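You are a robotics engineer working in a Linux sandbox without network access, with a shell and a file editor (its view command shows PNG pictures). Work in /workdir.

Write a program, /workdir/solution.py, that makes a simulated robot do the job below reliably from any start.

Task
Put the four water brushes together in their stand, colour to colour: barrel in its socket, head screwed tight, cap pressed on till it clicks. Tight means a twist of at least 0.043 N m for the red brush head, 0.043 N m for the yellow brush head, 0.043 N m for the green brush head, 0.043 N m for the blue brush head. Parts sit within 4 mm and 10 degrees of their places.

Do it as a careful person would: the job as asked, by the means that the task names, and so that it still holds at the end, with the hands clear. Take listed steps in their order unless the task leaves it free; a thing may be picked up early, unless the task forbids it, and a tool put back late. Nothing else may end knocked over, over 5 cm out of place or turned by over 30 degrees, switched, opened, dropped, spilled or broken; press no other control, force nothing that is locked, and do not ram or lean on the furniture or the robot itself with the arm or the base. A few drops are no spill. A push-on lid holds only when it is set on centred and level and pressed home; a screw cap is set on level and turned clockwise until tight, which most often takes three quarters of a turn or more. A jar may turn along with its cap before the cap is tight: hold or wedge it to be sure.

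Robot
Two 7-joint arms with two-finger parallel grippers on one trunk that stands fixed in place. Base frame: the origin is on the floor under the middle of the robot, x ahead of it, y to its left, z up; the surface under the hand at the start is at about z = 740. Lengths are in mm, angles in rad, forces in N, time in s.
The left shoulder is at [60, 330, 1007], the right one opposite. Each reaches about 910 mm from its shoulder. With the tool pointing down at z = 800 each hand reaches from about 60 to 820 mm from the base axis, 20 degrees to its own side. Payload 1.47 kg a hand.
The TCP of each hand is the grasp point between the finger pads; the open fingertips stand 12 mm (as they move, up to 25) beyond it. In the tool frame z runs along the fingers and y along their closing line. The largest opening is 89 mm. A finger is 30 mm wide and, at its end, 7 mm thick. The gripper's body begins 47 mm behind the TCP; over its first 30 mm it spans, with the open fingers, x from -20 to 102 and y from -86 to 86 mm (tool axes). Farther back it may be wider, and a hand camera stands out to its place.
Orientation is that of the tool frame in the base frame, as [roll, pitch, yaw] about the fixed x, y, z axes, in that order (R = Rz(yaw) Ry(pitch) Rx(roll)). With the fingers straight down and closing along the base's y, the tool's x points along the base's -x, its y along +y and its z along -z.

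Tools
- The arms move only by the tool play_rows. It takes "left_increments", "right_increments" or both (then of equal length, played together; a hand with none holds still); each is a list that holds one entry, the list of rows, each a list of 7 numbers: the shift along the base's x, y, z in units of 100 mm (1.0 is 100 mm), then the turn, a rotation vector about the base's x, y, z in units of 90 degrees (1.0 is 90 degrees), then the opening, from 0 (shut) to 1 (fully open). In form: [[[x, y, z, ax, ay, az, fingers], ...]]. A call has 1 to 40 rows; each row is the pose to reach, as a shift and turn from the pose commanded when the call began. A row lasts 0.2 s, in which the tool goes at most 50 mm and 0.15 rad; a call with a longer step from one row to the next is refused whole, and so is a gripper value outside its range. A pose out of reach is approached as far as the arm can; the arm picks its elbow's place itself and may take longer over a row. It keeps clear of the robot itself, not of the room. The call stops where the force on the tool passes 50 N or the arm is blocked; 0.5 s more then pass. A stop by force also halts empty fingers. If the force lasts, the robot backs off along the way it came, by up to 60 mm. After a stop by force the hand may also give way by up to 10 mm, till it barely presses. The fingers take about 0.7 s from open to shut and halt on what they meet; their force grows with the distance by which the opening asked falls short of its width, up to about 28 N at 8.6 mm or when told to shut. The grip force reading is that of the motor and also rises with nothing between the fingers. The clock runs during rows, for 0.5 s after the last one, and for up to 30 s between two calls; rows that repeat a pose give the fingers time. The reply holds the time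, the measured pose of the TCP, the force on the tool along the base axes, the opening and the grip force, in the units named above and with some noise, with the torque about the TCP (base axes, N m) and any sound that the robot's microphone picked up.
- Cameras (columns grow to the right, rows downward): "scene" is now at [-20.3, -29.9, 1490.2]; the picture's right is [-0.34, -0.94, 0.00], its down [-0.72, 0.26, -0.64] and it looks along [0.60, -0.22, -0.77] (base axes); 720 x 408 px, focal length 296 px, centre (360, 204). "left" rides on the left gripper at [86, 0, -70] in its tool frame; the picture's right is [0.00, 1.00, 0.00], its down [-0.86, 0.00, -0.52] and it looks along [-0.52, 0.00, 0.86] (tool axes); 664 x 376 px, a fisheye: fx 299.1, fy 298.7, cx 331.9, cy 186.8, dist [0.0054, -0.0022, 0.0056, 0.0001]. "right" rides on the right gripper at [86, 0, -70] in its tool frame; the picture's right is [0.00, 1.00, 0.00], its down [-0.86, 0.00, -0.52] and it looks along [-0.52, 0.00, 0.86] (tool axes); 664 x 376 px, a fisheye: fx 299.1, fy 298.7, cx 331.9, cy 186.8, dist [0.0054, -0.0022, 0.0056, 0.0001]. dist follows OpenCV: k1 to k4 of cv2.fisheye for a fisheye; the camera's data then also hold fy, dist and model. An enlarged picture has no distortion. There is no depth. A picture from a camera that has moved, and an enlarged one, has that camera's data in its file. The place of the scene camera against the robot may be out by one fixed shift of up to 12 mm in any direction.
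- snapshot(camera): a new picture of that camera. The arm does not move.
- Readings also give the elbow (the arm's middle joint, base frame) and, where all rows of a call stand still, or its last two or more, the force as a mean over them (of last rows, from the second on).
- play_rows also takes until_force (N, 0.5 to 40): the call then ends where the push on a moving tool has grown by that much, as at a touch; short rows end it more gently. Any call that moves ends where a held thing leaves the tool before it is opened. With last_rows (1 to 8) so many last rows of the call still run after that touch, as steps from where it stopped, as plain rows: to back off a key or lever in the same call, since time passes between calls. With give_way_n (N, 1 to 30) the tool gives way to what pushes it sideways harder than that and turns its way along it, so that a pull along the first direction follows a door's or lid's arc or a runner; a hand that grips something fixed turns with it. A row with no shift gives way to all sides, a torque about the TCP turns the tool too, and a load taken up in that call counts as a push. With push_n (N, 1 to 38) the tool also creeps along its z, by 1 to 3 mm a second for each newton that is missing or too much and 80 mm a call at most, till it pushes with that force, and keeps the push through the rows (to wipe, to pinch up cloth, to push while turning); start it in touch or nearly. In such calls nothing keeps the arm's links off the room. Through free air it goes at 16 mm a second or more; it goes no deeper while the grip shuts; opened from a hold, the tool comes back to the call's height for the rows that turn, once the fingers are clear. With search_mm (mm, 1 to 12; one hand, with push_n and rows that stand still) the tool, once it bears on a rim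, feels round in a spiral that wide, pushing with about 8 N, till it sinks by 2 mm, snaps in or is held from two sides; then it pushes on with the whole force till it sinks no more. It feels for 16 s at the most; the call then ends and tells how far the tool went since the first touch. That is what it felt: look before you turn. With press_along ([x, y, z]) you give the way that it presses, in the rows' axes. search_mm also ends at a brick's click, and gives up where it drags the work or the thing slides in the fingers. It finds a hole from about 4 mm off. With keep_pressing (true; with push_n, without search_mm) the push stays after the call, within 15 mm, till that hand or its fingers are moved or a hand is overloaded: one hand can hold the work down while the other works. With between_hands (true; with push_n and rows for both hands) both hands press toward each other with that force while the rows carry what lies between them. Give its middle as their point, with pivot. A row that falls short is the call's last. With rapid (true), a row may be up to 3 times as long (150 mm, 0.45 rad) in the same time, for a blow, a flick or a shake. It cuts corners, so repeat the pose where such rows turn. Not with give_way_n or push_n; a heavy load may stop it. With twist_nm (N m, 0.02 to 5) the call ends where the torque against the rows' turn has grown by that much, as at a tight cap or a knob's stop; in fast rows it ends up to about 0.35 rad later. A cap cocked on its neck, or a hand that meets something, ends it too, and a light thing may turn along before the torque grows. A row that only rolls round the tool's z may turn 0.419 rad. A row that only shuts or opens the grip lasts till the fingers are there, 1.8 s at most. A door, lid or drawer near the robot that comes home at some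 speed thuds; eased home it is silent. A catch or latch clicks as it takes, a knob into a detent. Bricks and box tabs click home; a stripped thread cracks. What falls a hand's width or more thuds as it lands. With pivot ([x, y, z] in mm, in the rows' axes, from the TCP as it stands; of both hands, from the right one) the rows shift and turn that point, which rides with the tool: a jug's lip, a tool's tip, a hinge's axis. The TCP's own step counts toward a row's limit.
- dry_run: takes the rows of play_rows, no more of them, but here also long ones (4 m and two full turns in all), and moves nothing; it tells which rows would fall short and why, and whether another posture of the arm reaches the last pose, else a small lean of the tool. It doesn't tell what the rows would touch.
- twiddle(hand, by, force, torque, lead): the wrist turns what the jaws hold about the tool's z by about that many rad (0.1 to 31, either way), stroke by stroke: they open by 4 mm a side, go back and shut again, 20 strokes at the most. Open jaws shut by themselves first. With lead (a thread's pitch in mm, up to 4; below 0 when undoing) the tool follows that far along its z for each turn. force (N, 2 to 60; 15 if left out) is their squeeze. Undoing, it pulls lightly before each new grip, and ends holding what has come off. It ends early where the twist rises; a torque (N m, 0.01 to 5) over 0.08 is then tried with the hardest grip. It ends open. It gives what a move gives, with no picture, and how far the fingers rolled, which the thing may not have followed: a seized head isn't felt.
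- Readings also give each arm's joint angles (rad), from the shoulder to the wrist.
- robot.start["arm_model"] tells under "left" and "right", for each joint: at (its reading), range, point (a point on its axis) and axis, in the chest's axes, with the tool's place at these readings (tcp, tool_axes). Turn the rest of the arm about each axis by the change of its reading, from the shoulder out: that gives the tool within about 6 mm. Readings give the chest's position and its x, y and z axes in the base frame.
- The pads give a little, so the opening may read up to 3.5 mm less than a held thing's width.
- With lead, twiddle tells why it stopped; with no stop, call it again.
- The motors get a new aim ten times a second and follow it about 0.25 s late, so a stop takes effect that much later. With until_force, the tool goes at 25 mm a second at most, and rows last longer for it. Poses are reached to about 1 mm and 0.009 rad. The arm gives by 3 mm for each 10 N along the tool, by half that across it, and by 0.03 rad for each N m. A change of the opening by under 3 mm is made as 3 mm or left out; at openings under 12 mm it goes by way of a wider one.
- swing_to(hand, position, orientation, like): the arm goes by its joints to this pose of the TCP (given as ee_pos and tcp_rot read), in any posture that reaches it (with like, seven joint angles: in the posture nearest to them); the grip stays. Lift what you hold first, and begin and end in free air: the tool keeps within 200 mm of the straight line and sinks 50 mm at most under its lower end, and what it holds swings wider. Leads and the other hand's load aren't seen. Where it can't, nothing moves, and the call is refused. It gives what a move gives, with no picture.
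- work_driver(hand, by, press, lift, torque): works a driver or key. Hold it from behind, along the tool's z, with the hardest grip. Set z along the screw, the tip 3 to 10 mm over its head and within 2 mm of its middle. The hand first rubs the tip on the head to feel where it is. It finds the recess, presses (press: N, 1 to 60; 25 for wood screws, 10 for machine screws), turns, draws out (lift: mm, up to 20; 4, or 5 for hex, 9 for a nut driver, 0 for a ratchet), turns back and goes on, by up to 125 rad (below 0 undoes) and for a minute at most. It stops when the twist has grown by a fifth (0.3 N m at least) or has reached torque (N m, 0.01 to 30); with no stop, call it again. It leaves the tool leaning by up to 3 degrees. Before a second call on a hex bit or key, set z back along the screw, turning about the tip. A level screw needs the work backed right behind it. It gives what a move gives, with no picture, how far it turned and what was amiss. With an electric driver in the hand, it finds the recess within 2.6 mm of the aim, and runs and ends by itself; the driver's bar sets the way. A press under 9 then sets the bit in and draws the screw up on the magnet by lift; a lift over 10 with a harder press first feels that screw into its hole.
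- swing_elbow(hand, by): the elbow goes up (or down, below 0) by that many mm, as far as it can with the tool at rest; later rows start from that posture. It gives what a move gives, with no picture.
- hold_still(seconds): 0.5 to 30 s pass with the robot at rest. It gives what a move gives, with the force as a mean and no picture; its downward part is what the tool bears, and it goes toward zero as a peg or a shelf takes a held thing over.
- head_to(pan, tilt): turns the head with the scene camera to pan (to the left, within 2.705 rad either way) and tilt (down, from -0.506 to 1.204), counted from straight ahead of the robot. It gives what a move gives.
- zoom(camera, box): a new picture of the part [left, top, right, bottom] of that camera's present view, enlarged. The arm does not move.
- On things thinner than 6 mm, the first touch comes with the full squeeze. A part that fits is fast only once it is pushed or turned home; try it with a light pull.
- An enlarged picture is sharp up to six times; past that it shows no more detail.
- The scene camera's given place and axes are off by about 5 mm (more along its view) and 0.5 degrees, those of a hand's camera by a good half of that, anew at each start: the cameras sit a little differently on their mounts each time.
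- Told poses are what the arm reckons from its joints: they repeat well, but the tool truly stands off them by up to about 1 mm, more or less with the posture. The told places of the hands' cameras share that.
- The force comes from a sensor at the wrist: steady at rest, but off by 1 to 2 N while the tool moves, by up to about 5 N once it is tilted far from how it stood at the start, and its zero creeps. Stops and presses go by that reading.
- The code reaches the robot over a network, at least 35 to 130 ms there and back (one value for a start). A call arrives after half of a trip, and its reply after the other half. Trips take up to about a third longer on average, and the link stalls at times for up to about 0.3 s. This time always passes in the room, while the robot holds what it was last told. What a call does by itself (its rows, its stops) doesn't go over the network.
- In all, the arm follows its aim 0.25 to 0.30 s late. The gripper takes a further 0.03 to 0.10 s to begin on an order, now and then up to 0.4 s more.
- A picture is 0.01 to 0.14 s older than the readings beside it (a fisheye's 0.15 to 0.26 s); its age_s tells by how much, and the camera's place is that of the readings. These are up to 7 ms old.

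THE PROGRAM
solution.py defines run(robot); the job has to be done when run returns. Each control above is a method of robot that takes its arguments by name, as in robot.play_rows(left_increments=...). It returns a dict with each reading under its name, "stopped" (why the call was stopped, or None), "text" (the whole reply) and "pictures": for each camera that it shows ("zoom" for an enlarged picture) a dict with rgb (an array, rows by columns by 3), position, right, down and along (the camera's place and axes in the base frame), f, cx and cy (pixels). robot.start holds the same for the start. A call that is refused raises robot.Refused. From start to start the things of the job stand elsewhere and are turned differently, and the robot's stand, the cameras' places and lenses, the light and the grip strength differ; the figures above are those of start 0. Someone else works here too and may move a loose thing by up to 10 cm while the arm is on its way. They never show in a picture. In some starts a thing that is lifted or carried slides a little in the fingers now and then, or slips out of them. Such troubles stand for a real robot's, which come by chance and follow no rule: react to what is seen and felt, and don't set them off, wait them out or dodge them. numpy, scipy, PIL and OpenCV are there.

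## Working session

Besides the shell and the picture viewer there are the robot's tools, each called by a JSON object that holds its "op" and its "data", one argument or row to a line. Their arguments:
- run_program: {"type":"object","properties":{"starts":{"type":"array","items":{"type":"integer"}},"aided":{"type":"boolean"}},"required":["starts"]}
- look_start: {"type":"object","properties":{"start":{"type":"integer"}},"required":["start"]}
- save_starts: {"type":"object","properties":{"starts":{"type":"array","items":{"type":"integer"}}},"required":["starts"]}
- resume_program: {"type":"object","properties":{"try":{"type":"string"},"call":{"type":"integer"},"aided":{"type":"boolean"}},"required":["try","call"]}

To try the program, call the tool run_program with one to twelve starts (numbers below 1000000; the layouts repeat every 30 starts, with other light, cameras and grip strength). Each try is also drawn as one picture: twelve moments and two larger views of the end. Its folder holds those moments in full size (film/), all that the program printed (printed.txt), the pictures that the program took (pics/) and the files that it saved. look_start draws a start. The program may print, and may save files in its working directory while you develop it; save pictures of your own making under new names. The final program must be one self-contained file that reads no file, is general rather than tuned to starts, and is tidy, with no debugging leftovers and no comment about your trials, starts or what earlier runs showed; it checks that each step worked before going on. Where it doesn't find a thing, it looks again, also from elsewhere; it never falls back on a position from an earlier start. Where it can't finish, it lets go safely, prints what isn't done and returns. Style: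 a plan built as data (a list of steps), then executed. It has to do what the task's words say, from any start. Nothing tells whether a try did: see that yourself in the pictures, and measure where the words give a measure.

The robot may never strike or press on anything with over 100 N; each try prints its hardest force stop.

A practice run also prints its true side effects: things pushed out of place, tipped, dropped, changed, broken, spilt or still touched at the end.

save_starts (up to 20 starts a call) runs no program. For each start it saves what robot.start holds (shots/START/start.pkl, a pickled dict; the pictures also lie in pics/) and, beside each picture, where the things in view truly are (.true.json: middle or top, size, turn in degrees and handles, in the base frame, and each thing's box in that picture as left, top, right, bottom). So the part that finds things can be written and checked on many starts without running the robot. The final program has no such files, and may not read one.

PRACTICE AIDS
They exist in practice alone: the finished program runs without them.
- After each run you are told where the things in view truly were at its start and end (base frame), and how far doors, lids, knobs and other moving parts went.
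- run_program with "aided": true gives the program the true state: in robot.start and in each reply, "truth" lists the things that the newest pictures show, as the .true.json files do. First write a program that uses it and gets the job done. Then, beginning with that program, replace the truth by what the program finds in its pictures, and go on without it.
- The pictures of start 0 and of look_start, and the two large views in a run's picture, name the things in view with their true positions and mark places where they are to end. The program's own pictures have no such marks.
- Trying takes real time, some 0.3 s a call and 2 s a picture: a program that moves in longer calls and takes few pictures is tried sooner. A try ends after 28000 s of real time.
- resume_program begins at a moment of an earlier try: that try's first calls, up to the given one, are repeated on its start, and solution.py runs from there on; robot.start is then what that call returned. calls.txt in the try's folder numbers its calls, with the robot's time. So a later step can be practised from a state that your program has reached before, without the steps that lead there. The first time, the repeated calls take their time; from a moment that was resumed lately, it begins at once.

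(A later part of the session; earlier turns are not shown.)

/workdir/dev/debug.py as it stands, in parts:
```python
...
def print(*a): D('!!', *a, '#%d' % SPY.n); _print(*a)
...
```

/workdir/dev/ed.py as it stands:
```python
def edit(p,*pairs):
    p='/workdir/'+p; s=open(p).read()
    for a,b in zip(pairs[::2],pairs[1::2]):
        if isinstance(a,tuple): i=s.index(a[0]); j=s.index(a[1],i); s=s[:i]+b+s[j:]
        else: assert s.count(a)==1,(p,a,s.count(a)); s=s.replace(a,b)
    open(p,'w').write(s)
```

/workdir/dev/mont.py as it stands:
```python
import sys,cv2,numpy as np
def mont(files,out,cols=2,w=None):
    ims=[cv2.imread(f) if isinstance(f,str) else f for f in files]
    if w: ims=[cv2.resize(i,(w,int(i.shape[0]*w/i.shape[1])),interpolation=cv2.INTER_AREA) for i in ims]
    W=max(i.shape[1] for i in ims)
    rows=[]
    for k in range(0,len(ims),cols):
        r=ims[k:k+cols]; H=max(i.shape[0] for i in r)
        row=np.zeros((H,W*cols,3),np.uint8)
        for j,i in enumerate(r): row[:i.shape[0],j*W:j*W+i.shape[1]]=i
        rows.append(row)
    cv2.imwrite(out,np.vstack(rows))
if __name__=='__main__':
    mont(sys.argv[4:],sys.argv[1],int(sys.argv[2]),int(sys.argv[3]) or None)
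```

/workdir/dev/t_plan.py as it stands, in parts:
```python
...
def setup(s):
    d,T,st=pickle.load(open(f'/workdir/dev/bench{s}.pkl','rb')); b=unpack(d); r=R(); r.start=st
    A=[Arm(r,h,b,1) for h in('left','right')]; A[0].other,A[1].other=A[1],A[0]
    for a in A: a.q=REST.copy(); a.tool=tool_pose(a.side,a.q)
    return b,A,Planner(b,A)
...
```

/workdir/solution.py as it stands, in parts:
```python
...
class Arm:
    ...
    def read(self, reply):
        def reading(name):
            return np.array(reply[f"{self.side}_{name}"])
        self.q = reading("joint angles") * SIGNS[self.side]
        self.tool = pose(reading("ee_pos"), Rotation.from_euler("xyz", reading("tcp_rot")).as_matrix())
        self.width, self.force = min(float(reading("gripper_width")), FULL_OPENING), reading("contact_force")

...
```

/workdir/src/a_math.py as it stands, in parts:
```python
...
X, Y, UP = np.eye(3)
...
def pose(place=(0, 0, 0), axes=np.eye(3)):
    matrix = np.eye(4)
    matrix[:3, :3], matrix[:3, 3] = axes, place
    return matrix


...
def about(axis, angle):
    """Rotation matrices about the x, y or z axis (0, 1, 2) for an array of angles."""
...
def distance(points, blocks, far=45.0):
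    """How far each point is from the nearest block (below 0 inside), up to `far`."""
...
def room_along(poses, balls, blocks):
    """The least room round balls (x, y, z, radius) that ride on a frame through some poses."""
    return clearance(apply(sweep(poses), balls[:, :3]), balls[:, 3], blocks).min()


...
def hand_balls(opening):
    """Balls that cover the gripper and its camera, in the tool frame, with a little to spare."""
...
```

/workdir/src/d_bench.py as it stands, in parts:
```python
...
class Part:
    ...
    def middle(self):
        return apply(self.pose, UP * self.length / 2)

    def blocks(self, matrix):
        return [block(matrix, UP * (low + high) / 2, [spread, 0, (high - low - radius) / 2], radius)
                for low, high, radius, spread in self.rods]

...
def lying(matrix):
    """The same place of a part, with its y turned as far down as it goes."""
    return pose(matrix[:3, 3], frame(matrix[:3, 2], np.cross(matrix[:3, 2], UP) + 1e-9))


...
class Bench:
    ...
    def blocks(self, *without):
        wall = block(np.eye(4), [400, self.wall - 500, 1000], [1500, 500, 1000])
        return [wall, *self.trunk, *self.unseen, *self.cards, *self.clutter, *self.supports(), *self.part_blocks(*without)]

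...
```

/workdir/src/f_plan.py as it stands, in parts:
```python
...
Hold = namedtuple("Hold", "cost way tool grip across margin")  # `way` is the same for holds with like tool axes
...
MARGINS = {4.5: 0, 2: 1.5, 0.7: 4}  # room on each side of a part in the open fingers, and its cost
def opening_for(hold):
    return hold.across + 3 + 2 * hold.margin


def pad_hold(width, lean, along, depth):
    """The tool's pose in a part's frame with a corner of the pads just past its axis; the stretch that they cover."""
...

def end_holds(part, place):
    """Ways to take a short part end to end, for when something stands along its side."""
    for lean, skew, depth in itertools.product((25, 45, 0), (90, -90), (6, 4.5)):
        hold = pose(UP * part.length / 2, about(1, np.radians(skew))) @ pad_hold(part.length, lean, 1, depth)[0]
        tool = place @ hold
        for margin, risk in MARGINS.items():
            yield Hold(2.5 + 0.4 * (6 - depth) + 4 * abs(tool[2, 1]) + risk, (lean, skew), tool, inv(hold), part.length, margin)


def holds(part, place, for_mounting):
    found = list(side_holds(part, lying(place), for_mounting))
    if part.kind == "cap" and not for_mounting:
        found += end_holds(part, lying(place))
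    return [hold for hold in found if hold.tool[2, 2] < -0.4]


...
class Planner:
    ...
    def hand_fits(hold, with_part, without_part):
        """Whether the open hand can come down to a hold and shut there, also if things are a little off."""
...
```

```bash
cd /workdir; cat src/g_job.py; cat dev/debug.py
```

```text
# ------------------------------------------------------------------- the job

ROUNDS, ATTEMPTS, PATIENCE = 3, 3, 30  # through the plan, at a step, and setbacks in all
TIGHT = 0.09  # N m: twice what is asked, to be sure of it
STROKE = 2.8
# Where to try a part's mate, in steps back and aside; the distance from the camera is the least certain.
GROPING = [(0, 0), (-1, 0), (1, 0), (-2, 0), (2, 0), (0.5, 1), (-0.5, -1), (-0.5, 1), (0.5, -1), (-3, 0), (3, 0),
           (-1.7, 1), (-1.7, -1), (1.7, 1), (1.7, -1), (-4, 0), (4, 0)]


def needed(thing, lack):
    if thing is None:
        raise Trouble(lack)
    return thing


class Job:
    """The actions that the plan is made of.  Each raises Trouble unless it is seen or felt to have worked."""

    def __init__(self, robot):
        pictures = robot.start["pictures"]
        gains = {side: colour_gains(View(pictures[side])) for side in SHOULDER}
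        self.bench = Bench(side_wall(View(pictures["right"], gains["right"])))
        self.arms = left, right = [Arm(robot, side, self.bench, gains[side]) for side in ("left", "right")]
        left.other, right.other = right, left
        self.planner = Planner(self.bench, self.arms)
        self.random = np.random.default_rng(2)
        self.surveys, self.mapped, self.setbacks = 0, False, Counter()

    def holder(self):
        return next((arm for arm in self.arms if arm.load), None)

    # Looking

    def survey(self):
        """Map the table from above; from other spots each time."""
        left, right = self.arms
        rows = self.bench.wall + np.array([150, 380, 600, 780])
        tours = [(arm, [(450, first), (690, first), (690, second), (450, second)])
                 for arm, first, second in ((left, rows[2], rows[3]), (right, rows[1], rows[0]))]
        views = []
        for arm, spots in tours[::-1] if right.load else tours:
            arm.other.park()
            if not arm.load:
                arm.set_opening(FULL_OPENING)
            for spot in spots:
                eye = [*(spot + self.random.uniform(-40, 30, 2) * bool(self.surveys)), TABLE + 350]
                blocks = arm.obstacles()
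                tools = [pose(eye, frame(-UP, heading(roll))) @ inv(CAMERA) for roll in np.radians([-90, -60, -120])]
                reached = [arm.reach([tool], blocks) for tool in tools if room_along([tool], arm.balls(), blocks) > 12]
                if any(len(goals) for goals, _ in reached):
                    arm.travel(*map(np.concatenate, zip(*reached)))
                    arm.calibrate()
                    views.append(arm.snapshot())
        self.surveys += 1
        if len(views) < 2:
            raise Trouble("the cameras cannot be brought over the table")
        self.bench.map(views, [arm.load for arm in self.arms])
        self.mapped = True

    def check_stand(self, views, doubt=0.7):
        bench = self.bench
        found = fit(bench.landmarks(), bench.stand, views, LEVEL, 6.0, doubt=doubt)
        if found.agreement < 0.35 or norm(found.pose[:3, 3] - bench.stand[:3, 3]) > 9:
            raise Trouble("the stand is not where it was")
        bench.move_stand(found.pose)

    def check_mounted(self, part, views, slack=(3, 3, 2, 0.02, 0.02, 0.02), doubt=0.25):
        """Measure a part in the stand."""
        bench, under = self.bench, self.bench.under(part)
        behind = [Piece(None, apply(inv(part.pose) @ under.pose, under.pieces[0].corners))] if under else []
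        found = fit(part.coloured + behind, part.pose, views, slack, 4.0, bench.screens(*bench.brush(part)), doubt)
        part.missed = found.agreement < 0.35
        if part.missed:
            raise Trouble(f"the {part} is not to be seen in its place")
        part.pose = found.pose

    def check_loose(self, part, views):
        """Measure a loose part and its neighbours from close by."""
        bench, before = self.bench, part.middle()
        screens = bench.screens(part)
        found = part.fit(lying(part.pose), views, screens, 0.3)
        if found.agreement < 0.8:
            vote = Vote(views, [*(before[:2] - part.length / 2 - 22), TABLE + 2],
                        [*(before[:2] + part.length / 2 + 22), before[2] + 30], 2.5)
            found = best_fit([found, part.search(views, vote, screens) or found])
        if found.agreement < 0.5 or norm(apply(found.pose, UP * part.length / 2) - before) > 12:
            raise Trouble(f"the {part} is not where it was")
        part.pose = bench.settled(part, found.pose)
        for other in bench.loose():
            if other is not part and norm(other.middle() - before) < 70:
                found = other.fit(lying(other.pose), views, bench.screens(other))
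                if found.agreement > 0.6 and found.seen > 0.5:
                    other.pose = bench.settled(other, found.pose)

    @staticmethod
    def check_grip(arm, view):
        """Measure how the held part sits in the fingers: nearly as it was, unless it has clearly slid."""
        part, guess = arm.load, arm.tool @ arm.grip
        kept = fit(part.coloured, guess, [view], (0.3, 0.4, 5, 0.015, 0.02, 0.01), 4.0, doubt=0.03)
        slid = fit(part.coloured, guess, [view], (0.3, 3, 10, 0.4, 0.02, 0.01), 9.0, doubt=0.03)
        found = slid if slid.agreement > kept.agreement + 0.12 else kept
        if found.agreement < 0.2:
            raise Trouble(f"the {part} has shifted in the fingers")
        arm.grip = inv(arm.tool) @ found.pose

    # Handling

    def choose_pick(self, part, detour, earlier=None):
        """A pick for mounting, unless another one and the detour by the bare table cost less."""
        direct = self.planner.pick(part, True, earlier=earlier) if detour else None
        if direct and direct.cost < detour:
            return direct
        plain = self.planner.pick(part, False, earlier=earlier)
        if direct and not (plain and plain.cost + detour < direct.cost):
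            return direct
        return needed(plain, f"there is no room to take the {part}")

    def take(self, part, detour=0.0):
        """Look closely at a loose part and pick it up."""
        needed(part.pose, f"the {part} was not found")
        pick = self.choose_pick(part, detour)
        for _ in range(3):
            arm = pick.arm
            arm.other.park()
            arm.set_opening(opening_for(pick.hold))
            arm.approach([*pick.looks, pick.above, pick.hold.tool])
            self.check_loose(part, arm.look(pick.looks, part.middle(), part.length + 80))
            earlier, pick = pick, self.choose_pick(part, detour, pick)
            if pick.arm is arm and norm(turn_between(earlier.hold.tool, pick.hold.tool)) < 0.5:
                break
        arm, hold = pick.arm, pick.hold
        arm.other.park()
        arm.set_opening(opening_for(hold))
        arm.approach([pick.above, hold.tool])
        arm.move(shifted(hold.tool, 28 * UP), 0.6)
        if not arm.feel_to(hold.tool) and arm.tool[2, 3] > hold.tool[2, 3] + 1.5:
            raise Trouble(f"the fingers met something above the {part}")
        height = arm.tool[2, 3] - hold.tool[2, 3]
        arm.set_opening(0)
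        if not part.width - 4.5 < arm.width < hold.across + 2.5:
            arm.set_opening(opening_for(hold))
            raise Trouble(f"the fingers missed the {part}")
        arm.load, arm.grip, part.pose = part, pose(-height * hold.tool[2, :3]) @ hold.grip, None
        arm.glide(shifted(arm.aim, 70 * UP), 8)
        return pick

    def lay_down(self, arm):
        part = arm.load
        place = needed(self.planner.resting_place(arm, part), "there is no bare table in reach")
        tool = place @ inv(arm.grip)
        arm.other.park()
        arm.approach([shifted(tool, 80 * UP), tool])
        arm.feel_to(shifted(tool, 6 * UP))
        if arm.tool[2, 3] > tool[2, 3] + 12:
            raise Trouble("the table is not bare there")
        arm.feel_to(shifted(tool, -0.5 * UP), 2.5, 1.0)
        arm.load, part.pose = None, place
        arm.set_opening(arm.width + 12)
        arm.move(shifted(tool, 80 * UP))

    def empty_hands(self):
        if self.holder():
            self.lay_down(self.holder())

    def make_room(self):
        """Move the heads and caps that the brushes would shut in away from the stand."""
        bench = self.bench
        brushes = [one for part in bench.parts.values() for one in part.blocks(bench.seat(part))]
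        self.empty_hands()
        for part in bench.loose():
            if distance(part.middle(), bench.stand_blocks(), 150) < 150 and not self.planner.pick(part, False, extra=brushes):
                self.lay_down(self.take(part).arm)

    def mount(self, part):
        """Bring a part onto its seat, by way of the bare table if it can't be held right where it lies."""
        self.empty_hands()
        for detour in 3.5, 8, 99:
            pick = self.take(part, detour)
            way = pick.for_mounting and self.planner.mounting(pick.arm, part, pick.arm.grip)
            if way:
                return self.set_on(pick.arm, part, way)
            self.lay_down(pick.arm)
        raise Trouble(f"the {part} cannot be brought to the stand")

    def set_on(self, arm, part, way):
        """Sight the held part and its mate from both sides and from close by, join them, let go and look again."""
        bench, under = self.bench, self.bench.under(part)
        arm.other.park()
        arm.approach([way.entry, *way.looks, way.above, way.tool, way.away])
        self.check_stand([arm.snapshot()])
        mouth = apply(bench.seat(part), UP * (part.mouth - part.seat))
        size = part.length + 75
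        views = arm.look(way.looks, mouth - 22 * UP * bool(under), size)
        self.check_grip(arm, arm.zoom(apply(arm.tool @ arm.grip, UP * part.length / 2), size, past_hand=False))
        for doubt in [0.25, 0.25], [0.3, 0.3, 0.03]:
            if len(doubt) > len(views):
                arm.move(way.above)
                views.append(arm.zoom(mouth, size, past_hand=False))
                self.check_grip(arm, views[-1])
                views[-1].screens += part.blocks(arm.tool @ arm.grip)
            if under:
                self.check_mounted(under, views, doubt=doubt)
            else:
                self.check_stand(views, doubt)
            way = needed(self.planner.way_to_seat(part, arm.grip, way.angle, 0), f"the {part} sits badly in the fingers")
        clicks = arm.clicks
        self.insert(arm, part, way)
        arm.load, part.pose, part.mounted = None, shifted(bench.seat(part), UP * (part.rest - part.seat)), True
        arm.set_opening(part.width + 9)
        arm.move(way.away)
        view = arm.zoom(apply(part.pose, UP * (part.height - 30)), 90)
        arm.move(way.entry)
        part.clicked = arm.clicks > clicks
        self.check_mounted(part, [view], (1.5, 1.5, 3, 0.03, 0.03, 0.02))

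    @staticmethod
    def insert(arm, part, way):
        """Lower a held part into or over its mate; where it meets the rim, lift it and try a little further on."""
        travel, base = part.mouth - part.rest, arm.grip[:3, 3]
        step, pace = (1.5, 0.7) if travel < 5 else (3.0, 2.0)
        rim = shifted(way.tool, travel * UP)
        if travel < 5:  # too short a way in to be told from the pictures, so feel for the rim's height first
            beside = shifted(rim, 4.5 * way.side)
            arm.move(shifted(beside, 5 * UP), 0.8, base)
            if arm.feel_to(shifted(beside, -6 * UP), 3.0, pace):
                raise Trouble(f"there is nothing under the {part}")
            rim[2, 3] = arm.tool[2, 3]
            arm.move(shifted(beside, 5 * UP))
        for back, side in GROPING:
            high = shifted(rim, step * (back * way.back + side * way.side) + 2.2 * UP)
            low = shifted(high, -UP * (travel + (3.2 if travel < 5 else 1.8)))
            arm.move(high, 0.5, base)
            if not arm.feel_to(low, 3.0, pace) and 0.6 < rim[2, 3] - arm.tool[2, 3] < travel - 0.8:
                arm.feel_to(shifted(low, -4 * UP * (travel < 5)), 6.0, pace)
            if rim[2, 3] - arm.tool[2, 3] > travel * 0.7:
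                return
            arm.move(high)
        raise Trouble(f"the {part} would not go on")

    def hover(self, part, height, opening, roll=0.0):
        """Bring a hand over a mounted part and measure it from there; returns the arm and the tool's pose to work at."""
        self.empty_hands()
        found = self.planner.overhead(np.array([*part.middle()[:2], TABLE + height]), opening + 4, roll, self.bench.brush(part))
        arm, path = needed(found, f"no hand reaches the {part} from above")
        arm.other.park()
        arm.set_opening(opening)
        arm.approach(path)
        self.check_stand([arm.snapshot()])
        self.check_mounted(part, [arm.zoom(part.middle(), 85)], (3, 3, 0.5, 0.02, 0.02, 0.01))
        return arm, pose([*part.middle()[:2], TABLE + height], path[1][:3, :3])

    def screw(self, head):
        """Turn a head from above, stroke by stroke, until the twist shows that it is tight."""
        arm, tool = self.hover(head, head.seat + 30, 30, STROKE)
        arm.move(shifted(tool, 50 * UP), 0.6)
        if not arm.feel_to(tool):
            raise Trouble(f"the fingers met something above the {head}")
        turned = 0.0
        while turned < 36 and not head.fast:
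            arm.move(tool, 0.7)
            reply = arm.call("twiddle", hand=arm.side, by=STROKE, torque=TIGHT, lead=1.4)
            arm.aim, arm.opening = arm.tool, max(arm.width, head.width + 8)
            turned += reply["fingers rolled"]
            head.fast = "twist" in (reply["stopped"] or "")
            if reply["stopped"] and not head.fast:
                break
        arm.move(shifted(arm.aim, 80 * UP))
        if not head.fast:
            raise Trouble(f"the {head} did not come tight")
        head.pose = shifted(head.pose, UP * (TABLE + head.seat - head.pose[2, 3]))

    def press(self, cap):
        """Push a cap home with the shut fingers until it clicks."""
        home = cap.seat + cap.height + fingertip(0)
        arm, tool = self.hover(cap, home, 0)
        arm.move(shifted(tool, 14 * UP), 1.0)
        for force in 13, 19, 26:
            clicks = arm.clicks
            arm.feel_to(shifted(tool, -0.8 * force * UP), force, 1.5)
            arm.move(shifted(tool, 8 * UP))
            cap.fast = cap.clicked or arm.clicks > clicks
            if cap.fast:
                break
        arm.move(shifted(tool, 50 * UP))
        if not cap.fast:
            raise Trouble(f"the {cap} did not click")
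        cap.pose = shifted(cap.pose, UP * (TABLE + cap.seat - cap.pose[2, 3]))

    def draw_back(self):
        self.empty_hands()
        for arm in self.arms:
            arm.park()

    # Carrying on after trouble

    def back_off(self):
        """Lift any hand that is down among the things, and lay down what it holds if there is a place for it."""
        for arm in self.arms:
            if arm.tool[2, 3] < TABLE + 200:
                arm.glide(shifted(arm.aim, UP * min(90, TABLE + 220 - arm.tool[2, 3])), 10)
        try:
            self.empty_hands()
        except Trouble as trouble:
            print(f"while laying down: {trouble}")

    def attempt(self, step):
        """Do a step if it is due, with a fresh look at the table after each setback."""
        for _ in range(ATTEMPTS):
            if step.part and sum(self.setbacks.values()) > PATIENCE:
                return
            self.planner.whim = 0.7 * self.setbacks[step.name]
            try:
                if not self.mapped:
                    self.back_off()
                    self.survey()
                if not step.part:
                    step.action(self)
                elif reached(step.needs) and not reached(step.gives):
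                    step.action(self, step.part)
                return
            except Trouble as trouble:
                print(f"{step.name}: {trouble}")
                self.setbacks[step.name] += 1
                self.mapped = False


Step = namedtuple("Step", "name action part needs gives", defaults=[None] * 3)  # the last two are (part, state)


def reached(goal):
    return goal is None or getattr(*goal)


def make_plan(parts):
    plan = [Step("make room round the stand", Job.make_room)]
    for colour in COLOURS:
        barrel = parts[colour, "barrel"]
        plan += [Step(f"stand the {barrel}", Job.mount, barrel, None, (barrel, "mounted"))]
    for colour in COLOURS:
        barrel, head = parts[colour, "barrel"], parts[colour, "head"]
        plan += [Step(f"set on the {head}", Job.mount, head, (barrel, "mounted"), (head, "mounted")),
                 Step(f"screw the {head} tight", Job.screw, head, (head, "mounted"), (head, "fast"))]
    for colour in COLOURS:
        head, cap = parts[colour, "head"], parts[colour, "cap"]
        plan += [Step(f"set on the {cap}", Job.mount, cap, (head, "fast"), (cap, "mounted")),
                 Step(f"press the {cap} home", Job.press, cap, (cap, "mounted"), (cap, "fast"))]
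    return plan + [Step("draw the hands back", Job.draw_back)]


def run(robot):
    job = Job(robot)
    plan = make_plan(job.bench.parts)
    for _ in range(ROUNDS):
        for step in plan:
            job.attempt(step)
        left = [step.name for step in plan if not reached(step.gives)]
        if not left:
            break
    print("Not done: " + "; ".join(left) if left else "All four brushes are assembled.")


# ---- development aids
import pickle, time, traceback
np.set_printoptions(precision=1, suppress=True, linewidth=200)
_run = run
SWINGS = []; CHECKS = []; PICK = None
def D(*a): open('debug.txt', 'a').write(' '.join(f'{x:.2f}' if isinstance(x, float) else str(x) for x in a) + '\n')
class Spy:
    def __init__(s, robot): s.r = robot; s.Refused = robot.Refused; s.start = robot.start; s.n = 0; s.truth = {}; s.t = 0; s.pics = 0
    def __getattr__(s, n):
        def f(**k):
            s.n += 1
            try: r = getattr(s.r, n)(**k)
            except s.Refused as e:
                s.n -= 1; D('   REFUSED', n, str(e)[:150])
                if n == 'swing_to': SWINGS.append((k['hand'], 0, [a.q for a in JOB.arms], np.array(k['like']) * SIGNS[k['hand']], None, any(a.load for a in JOB.arms)))
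                raise
            if n == 'swing_to': SWINGS.append((k['hand'], 1, [a.q for a in JOB.arms], np.array(k['like']) * SIGNS[k['hand']], np.array(r[k['hand'] + '_joint angles']) * SIGNS[k['hand']], any(a.load for a in JOB.arms)))
            s.t = r.get('time', s.t); s.pics += n in ('zoom', 'snapshot')
            for t in r.get('truth', []): s.truth[t['name']] = t
            if (r.get('stopped') and 'force on the tool changed' not in r['stopped']) or r.get('heard') or 'out of reach' in r.get('text', ''):
                D('   #%d' % s.n, n, str(r.get('stopped'))[:60], r.get('heard', ''), 'OUT OF REACH' * ('out of reach' in r['text']))
            if 'search_mm' in k: D('   search:', [l for l in r['text'].split('\n') if not l.startswith(('left', 'right', 'chest', 'head', 'time'))])
            return r
        return f
def err(part, M):
    t = SPY.truth.get(f'{part.colour} brush {part.kind}')
    return '' if t is None else f"err {apply(M, UP * part.height / 2) - t['centre']} tilt {np.degrees(np.arccos(M[2, 2])):.0f}/{t['tilt']}"
_fit = fit; LAST = []
def fit(*a, **k):
    f = _fit(*a, **k); LAST.append((f, a)); del LAST[:-40]; return f
def picture(tag, f, pieces, views):
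    ims = []
    for v in views:
        im = np.ascontiguousarray(v.rgb[..., ::-1]).copy()
        for p in [p for p in pieces if p.look]:
            for x, y in v.pixels(outline(apply(f, p.corners), v.eye, 70)[0]): cv2.circle(im, (int(x * 4), int(y * 4)), 5, (0, 255, 255), -1, cv2.LINE_AA, 2)
        ims.append(cv2.resize(im, (int(im.shape[1] * 400 / im.shape[0]), 400), interpolation=cv2.INTER_AREA))
    cv2.imwrite(f'd{SPY.n:04d}_{tag}.jpg', np.hstack(ims))
def wrap(cls, name, before=None, after=None):
    raw = cls.__dict__[name]; static = isinstance(raw, staticmethod); f = raw.__func__ if static else raw
    def g(*a, **k):
        b = a if static else a[1:]
        memo = before(*b, **k) if before else None
        r = None
        try:
            r = f(*a, **k); return r
        finally:
            if after: after(memo, r, *b, **k)
    setattr(cls, name, staticmethod(g) if static else g)
def a_stand(m, r, views, *x):
    f, a = LAST[-1]; t = SPY.truth.get('brush stand')
    D('  stand ag', float(f.agreement), 'seen', float(f.seen), 'moved', (f.pose - a[1])[:3, 3], 'err', t and f.pose[:2, 3] - t['centre'][:2])
    if f.agreement < 0.6: picture('stand', f.pose, a[0], views)
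def keep(tag, part, a):
    CHECKS.append(dict(tag=tag, n=SPY.n, part=(part.colour, part.kind), args=[[tuple(p) for p in a[0]], a[1], [dict(v.__dict__, rgb=cv2.imencode('.jpg', v.rgb, [1, 97])[1], screens=[tuple(b) for b in v.screens]) for v in a[2]], a[3], a[4], [tuple(b) for b in a[5]] if len(a) > 5 else []], truth=SPY.truth.get(f'{part.colour} brush {part.kind}')))
def a_mounted(m, r, part, views, *x, **k):
    keep('mounted', part, LAST[-1][1])
    f, a = LAST[-1]; D('  mounted', part, 'ag', float(f.agreement), 'seen', float(f.seen), 'moved', (f.pose - a[1])[:3, 3], 'z', float(f.pose[2, 3]), err(part, f.pose))
    picture('mounted', f.pose, a[0], views)
def a_loose(m, r, part, views):
    f = _fit(part.pieces, part.pose, views, (.01,) * 6, 1, JOB.bench.screens(part))
    D('  loose', part, 'ag', float(f.agreement), 'moved', part.middle() - m, err(part, part.pose)); picture('loose', part.pose, part.pieces, views)
def a_grip(m, r, arm, view):
    keep('grip', arm.load, LAST[-2][1])
    f, a = LAST[-2]; g = LAST[-1][0]; M = arm.tool @ arm.grip; d = inv(a[1]) @ M
    D('  grip ag', float(f.agreement), float(g.agreement), 'base moved', d[:3, 3], 'turn', np.degrees(turn_between(np.eye(4), d)), err(arm.load, M)); picture('grip', M, a[0], a[2])
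def a_pick(m, p, part, *x):
    D('  pick', part, p and f'{p.arm.side} {p.hold.way} m{p.hold.margin} cost {p.cost:.1f} {"M" * p.for_mounting}', 'cpu', time.process_time() - m)
    global PICK; PICK = p
    if not p or p.cost > 4: dump_bench(f'b{SPY.n:04d}')
def plain(x):
    if isinstance(x, Block): return ('B', *x)
    if isinstance(x, list): return [plain(i) for i in x]
    return x
def dump_bench(name):
    b = JOB.bench
    pickle.dump(({k: plain(v) for k, v in b.__dict__.items() if k != 'parts'}, {k: (p.pose, p.mounted) for k, p in b.parts.items()}, SPY.truth), open(name + '.pkl', 'wb'))
def a_take(m, r, part, *x):
    if PICK: D('  took', bool(r), 'w', PICK.arm.width, 'F', PICK.arm.force, 'off', (PICK.arm.tool - PICK.hold.tool)[:3, 3] - 70 * UP * bool(r))
wrap(Job, 'take', None, a_take)
wrap(Job, 'check_stand', None, a_stand); wrap(Job, 'check_mounted', None, a_mounted); wrap(Job, 'check_loose', lambda p, v: p.middle(), a_loose)
wrap(Job, 'check_grip', None, a_grip); wrap(Job, 'choose_pick', lambda *a: time.process_time(), a_pick)
wrap(Job, 'insert', None, lambda m, r, arm, part, way: D('  insert', arm.side, 'angle %.0f' % np.degrees(way.angle), 'cost', float(way.cost), 'back/side/up', np.array([way.back, way.side, UP]) @ (arm.tool[:3, 3] - way.tool[:3, 3]), 'F', arm.force, 'w', arm.width))
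wrap(Job, 'lay_down', lambda arm: D('  lay down', arm.load, '#%d' % SPY.n))
wrap(Job, 'survey', lambda: D(' survey #%d' % SPY.n), lambda m, r: D('  missing', [str(p) for p in JOB.bench.parts.values() if p.pose is None], [(a.offset, bool(a.calibrated)) for a in JOB.arms]))
wrap(Job, 'attempt', lambda step: (not step.part or (reached(step.needs) and not reached(step.gives))) and D(step.name, '#%d' % SPY.n, 't', float(SPY.t)))
_call = Arm.call; TW = [0, 0]
def call(arm, control, **k):
    r = _call(arm, control, **k)
    if control == 'twiddle':
        TW[0] += r['fingers rolled']; TW[1] = max(TW[1], norm(arm.force))
        if r['stopped']: D('  twiddled', arm.side, float(TW[0]), 'maxF', float(TW[1]), 'z', arm.tool[2, 3], 'room', float(joint_room(arm.q))); TW[:] = 0, 0
    return r
Arm.call = call
_feel = Arm.feel_to
def feel(arm, target, force=4.0, step=4.0):
    r = _feel(arm, target, force, step)
    if step < 1: D('   feel', 'free' if r else 'stop', arm.tool[:3, 3], arm.force)
    return r
Arm.feel_to = feel
_init = Job.__init__
def init(self, robot):
    global JOB; JOB = self; _init(self, robot)
Job.__init__ = init
_print = print
def print(*a): D('!!', *a, '#%d' % SPY.n); _print(*a)
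def run(robot):
    global SPY; SPY = Spy(robot); t0 = time.time()
    try: _run(SPY)
    except Exception: D(traceback.format_exc()); raise
    finally: pickle.dump((SWINGS, CHECKS), open('data.pkl', 'wb')); D('end calls', SPY.n, 'pics', SPY.pics, 'wall', time.time() - t0, 'cpu', time.process_time())
```

```bash
cd /workdir/dev; cat t_plan.py; cat lib.py | head -40; cat summ.py; cat ed.py
```

```text
from t_map import *
class R: 
    Refused=Exception
def setup(s):
    d,T,st=pickle.load(open(f'/workdir/dev/bench{s}.pkl','rb')); b=unpack(d); r=R(); r.start=st
    A=[Arm(r,h,b,1) for h in('left','right')]; A[0].other,A[1].other=A[1],A[0]
    for a in A: a.q=REST.copy(); a.tool=tool_pose(a.side,a.q)
    return b,A,Planner(b,A)
def desc(p): return f'{p.arm.side[0]}{p.hold.way[:4]}m{p.hold.margin}c{p.cost:.1f}'.replace(' ','')
def sim(s):
    b,A,P=setup(s); out=[]; t0=time.time(); J=Job.__new__(Job); J.planner=P
    def stage(p,k,why):
        k.arm.grip,k.arm.width=k.hold.grip,k.hold.across if len(k.hold.way)==2 else p.width
        pl=P.resting_place(k.arm,p)
        out.append(f'{p}: {why} {desc(k)}'+('' if pl is not None else ' NO PLACE'))
        if pl is not None: p.pose=pl
    br=[o for p in b.parts.values() for o in p.blocks(b.seat(p))]
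    for p in b.loose():
        if distance(p.middle(),b.stand_blocks(),150)<150 and not P.pick(p,False,extra=br): stage(p,J.choose_pick(p,0),'room')
    for p in b.parts.values():
        try:
            for detour in (3.5,8,99) if p.pose is not None else ():
                k=J.choose_pick(p,detour)
                if k.for_mounting: break
                stage(p,k,'st')
            if k.cost>4: out.append(f'{p} {desc(k)}')
        except Trouble as t: out.append(str(t).upper())
        p.pose=b.seat(p); p.mounted=True
        if p.kind!='barrel':
            br=[o for o in b.parts.values() if o.colour==p.colour]
            o=P.overhead(np.r_[p.middle()[:2],TABLE+(134 if p.kind=='head' else 187)],34 if p.kind=='head' else 4,2.8*(p.kind=='head'),br)
            if not o: out.append(f'{p}: NO OVERHEAD')
    print(s,'t%.0f'%(time.time()-t0),' | '.join(out).replace('barrel','b').replace('yellow','y').replace('green','g').replace('blue','bl'),flush=True)
if __name__=='__main__':
    from multiprocessing import Pool
    Pool(2).map(sim,[int(a) for a in sys.argv[1:]],1)
import glob,sys,time
sys.path.insert(0,'/workdir/dev')
exec(''.join(open(f).read() for f in sorted(glob.glob('/workdir/src/*.py'))))
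from data import *
from mont import mont
np.set_printoptions(precision=2,suppress=True,linewidth=170)
def draw(view,pieces,M,im=None,col=(0,255,255)):
    im=np.ascontiguousarray(view.rgb[...,::-1]).copy() if im is None else im
    for p in pieces:
        pts,_=outline(apply(M,p.corners),view.eye,100)
        for x,y in view.pixels(pts): cv2.circle(im,(int(round(x*4)),int(round(y*4))),3,col,-1,cv2.LINE_AA,2)
    return im
def gains_of(d): return {h:colour_gains(View(d['start'][h])) for h in('left','right')}
import sys,glob,re,numpy as np
for d in sorted(glob.glob(f'/workdir/runs/{sys.argv[1]}_start*'),key=lambda d:int(d.split('start')[1])):
    L=open(d+'/debug.txt').read().split('\n'); f=lambda pat:[float(m.group(1)) for l in L for m in [re.search(pat,l)] if m]
    mn=lambda pat:'%.2f'%min(f(pat)+[9])
    print('==',d.split('/')[-1],'min ag: stand',mn(r'stand ag (\S+)'),'mounted',mn(r'mounted.* ag (\S+)'),'loose',mn(r'loose.* ag (\S+)'),'grip',mn(r'grip ag (\S+)'),'| staged',sum('lay down' in l for l in L),'refused',sum('REFUSED' in l for l in L),'tw',f(r'twiddled \S+ (\S+)'),[l for l in L if l.startswith('end')])
    step=''; ins=[]
    for l in L:
        if l and l[0] not in ' !': step=l
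        if 'insert' in l:
            v=[float(x) for x in re.search(r'up \[(.*?)\]',l).group(1).split()]
            if 'head' in step or abs(v[0])+abs(v[1])>2 or v[2]>2: ins.append(step.split(' #')[0].split()[-1][0]+l.split()[1][0]+str(v).replace(' ',''))
        if l.startswith('!!') or 'Error' in l or 'OUT OF' in l: print('  ',l[:150])
    print('   ins',*ins)
def edit(p,*pairs):
    p='/workdir/'+p; s=open(p).read()
    for a,b in zip(pairs[::2],pairs[1::2]):
        if isinstance(a,tuple): i=s.index(a[0]); j=s.index(a[1],i); s=s[:i]+b+s[j:]
        else: assert s.count(a)==1,(p,a,s.count(a)); s=s.replace(a,b)
    open(p,'w').write(s)
```

```bash
cd /workdir/dev; cat > t_end.py <<'E'
from t_plan import *
b,A,P=setup(2); p=b.parts['blue','cap']
print(p.middle(),p.pose[:3,2]); 
for c in b.cards: print(c.pose,c.half)
around=b.blocks(p); mid=p.middle(); near=[o for o in around if distance(mid,[o],260)<260]
print('dist',[round(float(distance(mid,[o],260)),1) for o in near])
for h in sorted(end_holds(p,lying(p.pose)),key=lambda h:h.cost):
    hand=hand_balls(opening_for(h))
    rs=[round(float(room_along([h.tool],hand,[o])),1) for o in near+p.blocks(p.pose)]
    print(h.way,h.margin,round(h.cost,1),h.tool[2,2].round(2),P.hand_fits(h,near+p.blocks(p.pose),near),min(rs),int(np.argmin(rs)),len(near))
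E
OMP_NUM_THREADS=1 python3 t_end.py
```

```text
[ 764.93 -401.59  747.54] [-0.   -1.   -0.01]
[[  0.82   0.     0.57 920.97]
 [  0.     1.     0.   322.  ]
 [ -0.57   0.     0.82 841.32]
 [  0.     0.     0.     1.  ]] [ 60. 218. 170.]
[[   0.82    0.03    0.57  926.88]
 [  -0.03    1.     -0.02 -198.99]
 [  -0.57    0.      0.82  841.32]
 [   0.      0.      0.      1.  ]] [ 60. 218. 170.]
dist [188.0, 13.0, 25.0, 7.0, 228.0, 25.0, 72.0, 56.0, 71.0, 107.0, 148.0, 193.0, 238.0, 247.0, 240.0, 253.0, 246.0, 252.0, 245.0, 195.0, 184.0, 168.0, 243.0, 61.0]
(25, 90) 4.5 2.5 -0.91 False -12.9 2 24
(25, -90) 4.5 2.5 -0.91 False -24.0 1 24
(45, 90) 4.5 2.5 -0.71 False -7.6 2 24
(45, -90) 4.5 2.5 -0.71 False -47.5 1 24
(0, 90) 4.5 2.5 -1.0 False -42.7 1 24
(0, -90) 4.5 2.5 -1.0 False -3.0 5 24
(25, 90) 4.5 3.1 -0.91 False -12.9 2 24
(25, -90) 4.5 3.1 -0.91 False -23.2 1 24
(45, 90) 4.5 3.1 -0.71 False -7.6 2 24
(45, -90) 4.5 3.1 -0.71 False -46.6 1 24
(0, 90) 4.5 3.1 -1.0 False -42.5 1 24
(0, -90) 4.5 3.1 -1.0 False -3.0 5 24
(25, 90) 2 4.0 -0.91 False -10.7 2 24
(25, -90) 2 4.0 -0.91 False -24.0 1 24
(45, 90) 2 4.0 -0.71 False -8.1 2 24
(45, -90) 2 4.0 -0.71 False -47.5 1 24
(0, 90) 2 4.0 -1.0 False -42.7 1 24
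(0, -90) 2 4.0 -1.0 False -2.9 5 24
(25, 90) 2 4.6 -0.91 False -10.7 2 24
(25, -90) 2 4.6 -0.91 False -23.2 1 24
(45, 90) 2 4.6 -0.71 False -8.1 2 24
(45, -90) 2 4.6 -0.71 False -46.6 1 24
(0, 90) 2 4.6 -1.0 False -42.5 1 24
(0, -90) 2 4.6 -1.0 False -2.9 5 24
(25, 90) 0.7 6.5 -0.91 False -9.4 2 24
(25, -90) 0.7 6.5 -0.91 False -24.0 1 24
(45, 90) 0.7 6.5 -0.71 False -8.3 2 24
(45, -90) 0.7 6.5 -0.71 False -47.5 1 24
(0, 90) 0.7 6.5 -1.0 False -42.7 1 24
(0, -90) 0.7 6.5 -1.0 False -2.9 5 24
(25, 90) 0.7 7.1 -0.91 False -9.4 2 24
(25, -90) 0.7 7.1 -0.91 False -23.2 1 24
(45, 90) 0.7 7.1 -0.71 False -8.3 2 24
(45, -90) 0.7 7.1 -0.71 False -46.6 1 24
(0, 90) 0.7 7.1 -1.0 False -42.5 1 24
(0, -90) 0.7 7.1 -1.0 False -2.9 5 24
```

```bash
cd /workdir/dev; cat >> t_end.py <<'E'
for i,o in enumerate(near[:8]): print(i,o.pose[:3,3],np.degrees(np.arctan2(o.pose[1,0],o.pose[0,0])).round(1),o.half,o.radius)
E
OMP_NUM_THREADS=1 python3 t_end.py | tail -8; cat t_map.py; ls ../runs/032_start2 | head -30; cat pk.py
```

```text
0 [  400. -1090.  1000.] 0.0 [1500.  500. 1000.] 0.0
1 [ 926.88 -198.99  841.32] -2.0 [ 60. 218. 170.] 0.0
2 [ 878.4  -480.91  740.  ] 88.0 [ 53.36 103.86  55.  ] 0.0
3 [700.   0. 440.] 0.0 [620. 900. 300.] 0.0
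4 [ 480.95 -323.44  738.  ] 78.8 [110.  65.  10.] 0.0
5 [ 702.57 -285.73  738.  ] 91.2 [195.  35.  10.] 0.0
6 [ 705.89 -450.2   748.  ] 91.2 [0.7 0.7 7.5] 3
7 [ 704.94 -403.21  748.  ] 91.2 [0.7 0.7 7.5] 3
from lib import *
import pickle,os
LEN=dict(barrel=103,head=49,cap=44)
def sload(s):
    d=pickle.load(open(sorted(glob.glob(f'/workdir/runs/*_start{s}/survey.pkl'))[-1],'rb')); V=[]
    for x in d['views']:
        v=View.__new__(View); v.__dict__.update(x); v.rgb=cv2.imdecode(v.rgb,1); v.screens=[Block(*b) for b in v.screens]; V.append(v)
    return d,V
def pack(b):
    return dict(wall=b.wall,stand=b.stand,bare=b.bare,**{k:[tuple(x) for x in getattr(b,k)] for k in('boards','cards','clutter')},parts={k:p.pose for k,p in b.parts.items()})
def unpack(d):
    b=Bench(d['wall']); b.unseen=[]; b.stand=d['stand']; b.bare=d['bare']
    for k in('boards','cards','clutter'): setattr(b,k,[Block(*x) for x in d[k]])
    for k,p in d['parts'].items(): b.parts[k].pose=p
    return b
def report(s,b,T):
    out=[s,'wall',b.wall,'stand',b.stand[:2,3]-T['brush stand']['centre'][:2],round((np.degrees(np.arctan2(b.stand[1,0],b.stand[0,0]))-T['brush stand']['yaw']+180)%360-180,1),'boards',len(b.boards),'cards',len(b.cards),'clutter',len(b.clutter)]
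    for (c,k),p in b.parts.items():
        tt=T[f'{c} brush {k}']
        if p.pose is None: out+=['|',p,'NOT FOUND']; continue
        e=apply(p.pose,UP*LEN[k]/2)-tt['centre']; dt=np.degrees(np.arccos(p.pose[2,2]))-tt['tilt']
        if norm(e)>4 or (abs(dt)>15 and k!='cap'): out+=['|',p,e,round(dt)]
    print(*out,flush=True)
def one(s):
    d,V=sload(s); b=Bench(d['wall']); b.map(V); report(s,b,d['truth'])
    pickle.dump((pack(b),d['truth'],d['start']),open(f'/workdir/dev/bench{s}.pkl','wb'))
if __name__=='__main__':
    from multiprocessing import Pool
    cv2.setNumThreads(1)
    Pool(2).map(one,[int(a) for a in sys.argv[1:]],1)
calls.txt
d0031_loose.jpg
d0045_grip.jpg
d0047_grip.jpg
d0056_mounted.jpg
d0063_loose.jpg
d0077_grip.jpg
d0079_grip.jpg
d0088_mounted.jpg
d0095_loose.jpg
d0108_grip.jpg
d0110_grip.jpg
d0117_mounted.jpg
d0123_loose.jpg
d0136_grip.jpg
d0138_grip.jpg
d0146_mounted.jpg
d0153_loose.jpg
d0173_loose.jpg
d0187_grip.jpg
d0187_mounted.jpg
d0189_grip.jpg
d0189_mounted.jpg
d0200_mounted.jpg
d0204_mounted.jpg
d0234_loose.jpg
d0240_loose.jpg
d0258_loose.jpg
d0272_grip.jpg
d0272_mounted.jpg
import cv2,glob,numpy as np,sys
def pack(ims,W=2400):
    rows=[[]]
    for i in ims:
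        if sum(j.shape[1] for j in rows[-1])+i.shape[1]>W: rows.append([])
        rows[-1].append(i)
    return np.vstack([np.pad(np.hstack(r),((0,0),(0,W-sum(j.shape[1] for j in r)),(0,0))) for r in rows])
ims=[]
for a in sys.argv[1:]:
    r,s,ns=a.split(':')
    for n in ns.split(','):
        lo,hi=(n.split('-')*2)[:2]
        for f in sorted(glob.glob(f'/workdir/runs/{r}_start{s}/d*.jpg')):
            if int(lo)<=int(f.split('/')[-1][1:5])<=int(hi):
                im=cv2.imread(f); cv2.putText(im,s+' '+f.split('/')[-1][1:-4],(5,25),0,0.8,(255,0,255),2); ims.append(im)
cv2.imwrite('/workdir/pics/m1.png',cv2.resize(pack(ims),None,fx=0.62,fy=0.62,interpolation=cv2.INTER_AREA))
```

```bash
cd /workdir; ls shots | head -40; ls shots/2 shots/2/pics 2>/dev/null; ls runs/*_start2 -d; ls runs/032_start2/pics | tail -12; ls runs/032_start2/film
```

```text
0
1
10
11
12
13
14
15
16
17
18
19
2
20
21
22
23
24
25
26
27
28
29
3
4
5
6
7
8
9
shots/2:
pics
start.pkl

shots/2/pics:
000_left.json
000_left.png
000_left.true.json
000_right.json
000_right.png
000_right.true.json
000_scene.json
000_scene.png
000_scene.true.json
runs/025_start2
runs/032_start2
807_left.json
807_left.png
809_left.json
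809_left.png
813_right.json
813_right.png
815_right.json
815_right.png
817_right.json
817_right.png
819_right.json
819_right.png
00_0s.png
01_48s.png
02_98s.png
03_141s.png
04_222s.png
05_309s.png
06_496s.png
07_697s.png
08_878s.png
09_1031s.png
10_1272s.png
11_1465s.png
```

View /workdir/runs/032_start2/pics/817_right.png

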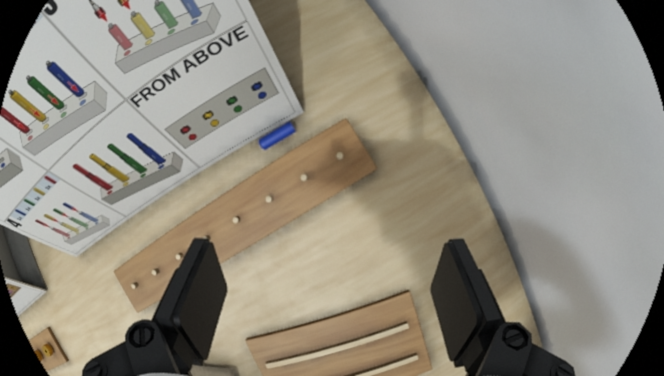

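View /workdir/runs/032_start2/film/11_1465s.png

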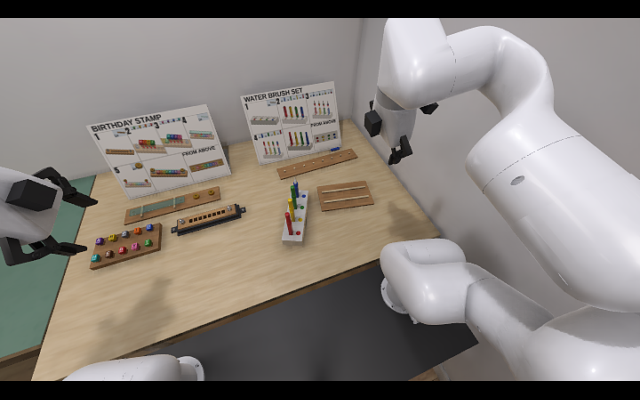

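```bash
cd /workdir/dev; ls -la bench2.pkl ../src/d_bench.py; OMP_NUM_THREADS=1 python3 t_map.py 2 3; OMP_NUM_THREADS=1 python3 t_end.py | awk 'NR<3 || /True/ || NR>45'; ls ../runs/*/survey.pkl | wc -l
```

```text
-rw-r--r-- 1 agent agent 14372 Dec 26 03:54 ../src/d_bench.py
-rw-r--r-- 1 agent agent 32752 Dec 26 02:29 bench2.pkl
2 wall -590.0 stand [ 0.7  -0.21] -0.6 boards 12 cards 2 clutter 3
3 wall -590.0 stand [-0.21  0.  ] -0.1 boards 12 cards 2 clutter 3
[ 764.95 -401.67  747.53] [-0. -1. -0.]
[[  0.82   0.     0.57 920.97]
(0, -90) 0.7 7.1 -1.0 False -2.9 4 23
0 [  400. -1090.  1000.] 0.0 [1500.  500. 1000.] 0.0
1 [ 926.88 -198.99  841.32] -2.0 [ 60. 218. 170.] 0.0
2 [700.   0. 440.] 0.0 [620. 900. 300.] 0.0
3 [ 481.   -323.43  738.  ] 78.8 [110.  65.  10.] 0.0
4 [ 702.52 -285.7   738.  ] 91.2 [195.  35.  10.] 0.0
5 [ 705.86 -450.16  748.  ] 91.2 [0.7 0.7 7.5] 3
6 [ 704.91 -403.17  748.  ] 91.2 [0.7 0.7 7.5] 3
7 [ 703.95 -356.18  748.  ] 91.2 [0.7 0.7 7.5] 3
12
```

```bash
cd /workdir/dev; OMP_NUM_THREADS=1 python3 t_end.py | sed -n 10,24p; (OMP_NUM_THREADS=1 python3 t_map.py 0 1 4 5 6 7 8 9 10 11)
```

```text
dist [188.0, 12.0, 7.0, 228.0, 25.0, 72.0, 56.0, 72.0, 107.0, 149.0, 193.0, 238.0, 247.0, 240.0, 253.0, 246.0, 252.0, 245.0, 195.0, 184.0, 168.0, 243.0, 61.0]
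(25, 90) 4.5 2.5 -0.91 False -1.4 1 23
(25, -90) 4.5 2.5 -0.91 False -24.1 1 23
(45, 90) 4.5 2.5 -0.71 False 1.3 2 23
(45, -90) 4.5 2.5 -0.71 False -47.5 1 23
(0, 90) 4.5 2.5 -1.0 False -42.7 1 23
(0, -90) 4.5 2.5 -1.0 False -2.9 4 23
(25, 90) 4.5 3.1 -0.91 False -0.5 1 23
(25, -90) 4.5 3.1 -0.91 False -23.2 1 23
(45, 90) 4.5 3.1 -0.71 False 1.7 23 23
(45, -90) 4.5 3.1 -0.71 False -46.7 1 23
(0, 90) 4.5 3.1 -1.0 False -42.5 1 23
(0, -90) 4.5 3.1 -1.0 False -2.9 4 23
(25, 90) 2 4.0 -0.91 False -2.2 1 23
(25, -90) 2 4.0 -0.91 False -24.1 1 23
0 wall -592.0 stand [-0.04 -0.4 ] -0.0 boards 12 cards 2 clutter 3
1 wall -590.0 stand [0.61 0.13] -0.1 boards 12 cards 2 clutter 2
4 wall -638.0 stand [0.44 0.41] 0.1 boards 12 cards 2 clutter 3
5 wall -538.0 stand [1.58 1.24] 0.5 boards 12 cards 2 clutter 2
6 wall -590.0 stand [0.35 0.78] 0.4 boards 12 cards 2 clutter 2
7 wall -540.0 stand [-1.59  0.76] 0.2 boards 12 cards 2 clutter 2 | red barrel [-4.44 -0.39  0.17] -1 | yellow barrel [-3.96 -0.77  0.13] 0 | green barrel [-4.7  -1.07  0.25] -1
9 wall -490.0 stand [-1.68  0.92] 0.6 boards 12 cards 2 clutter 3
8 wall -590.0 stand [-0.15 -0.6 ] 0.1 boards 12 cards 2 clutter 3
10 wall -540.0 stand [-0.04 -0.9 ] 0.6 boards 12 cards 2 clutter 2
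11 wall -492.0 stand [ 0.21 -0.72] -0.2 boards 12 cards 2 clutter 2 | red head [ 2.31 -2.43  2.99] -30
```

```bash
cd /workdir/dev; python3 - <<'E'
from ed import edit
edit('src/f_plan.py',('def end_holds','def holds('),'''def end_holds(part, place):
    """Ways to take a short part end to end, for when something stands along its side."""
    across = part.length + part.width / 2
    for lean, skew, along, depth in itertools.product((25, 45, 12), (90, -90), (1, -1.5, 4), (6, 4.5)):
        hold = pose(UP * part.length / 2, about(1, np.radians(skew))) @ pad_hold(part.length, lean, along, depth)[0]
        tool = place @ hold
        cost = 2.5 + 0.4 * (6 - depth) + 0.2 * abs(along - 1) + 4 * abs(tool[2, 1])
        for margin, risk in MARGINS.items():
            yield Hold(cost + risk, (lean, skew), tool, inv(hold), across, margin)


''')
E
OMP_NUM_THREADS=1 python3 t_end.py | grep True | head; OMP_NUM_THREADS=1 python3 t_plan.py 2 4 8 10
```

```text
(45, 90) 4.5 2.5 -0.71 True 2.4 2 23
(45, 90) 4.5 3.0 -0.71 True 2.4 2 23
(45, 90) 4.5 3.1 -0.71 True 3.9 2 23
(45, 90) 4.5 3.1 -0.71 True 2.4 2 23
(12, -90) 4.5 3.1 -0.98 True 2.9 4 23
(45, 90) 4.5 3.6 -0.71 True 3.9 2 23
(12, -90) 4.5 3.6 -0.98 True 2.5 4 23
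(45, 90) 4.5 3.7 -0.71 True 3.9 2 23
(45, 90) 2 4.0 -0.71 True 1.6 2 23
(45, 90) 2 4.5 -0.71 True 1.6 2 23
2 t22 red head: st r(25,1,-14,0)m4.5c1.7 | y head: st r(25,1,0,0)m4.5c0.4 | bl head: st r(25,1,0,0)m4.5c0.4 | y cap r(35,0,14,0)m2c6.0 | bl cap: st r(45,90)m4.5c2.6
8 t23 red b: st r(25,1,0,0)m4.5c0.4 | y b: st r(25,1,0,0)m4.5c0.4 | g b: st r(25,1,0,0)m4.5c0.4 | bl b: st r(25,1,0,0)m4.5c0.5 | red head: st r(25,0,0,45)m4.5c7.0 | g head: st r(0,0,0,0)m4.5c0.4 | bl head: st r(25,1,0,0)m4.5c0.4 | red cap: st r(25,1,0,0)m4.5c0.4 | bl cap: st r(25,1,0,0)m4.5c0.4
10 t19 g b: st r(0,0,0,0)m4.5c0.4 | g b r(35,0,0,0)m4.5c4.8 | red head: st r(25,1,14,0)m0.7c7.7 | y head: st r(25,1,0,0)m4.5c0.4 | bl cap: st r(25,1,0,0)m4.5c0.5
4 t71 g b: st r(0,0,0,0)m4.5c0.4 | bl b: st r(25,0,0,0)m4.5c0.6 | red head: st r(0,1,0,0)m4.5c1.3 | g head: st r(25,0,14,25)m4.5c4.8 | bl head: st r(25,0,0,45)m4.5c5.4 | y cap: st l(0,0,0,0)m4.5c1.4 | g cap: st r(25,1,0,0)m4.5c0.7
```

```bash
cd /workdir; cp -r src src_ctx5; cat src/*.py dev/debug.py > solution.py; python3 -c "import ast;ast.parse(open('solution.py').read())"
```

```text
(no output)
```

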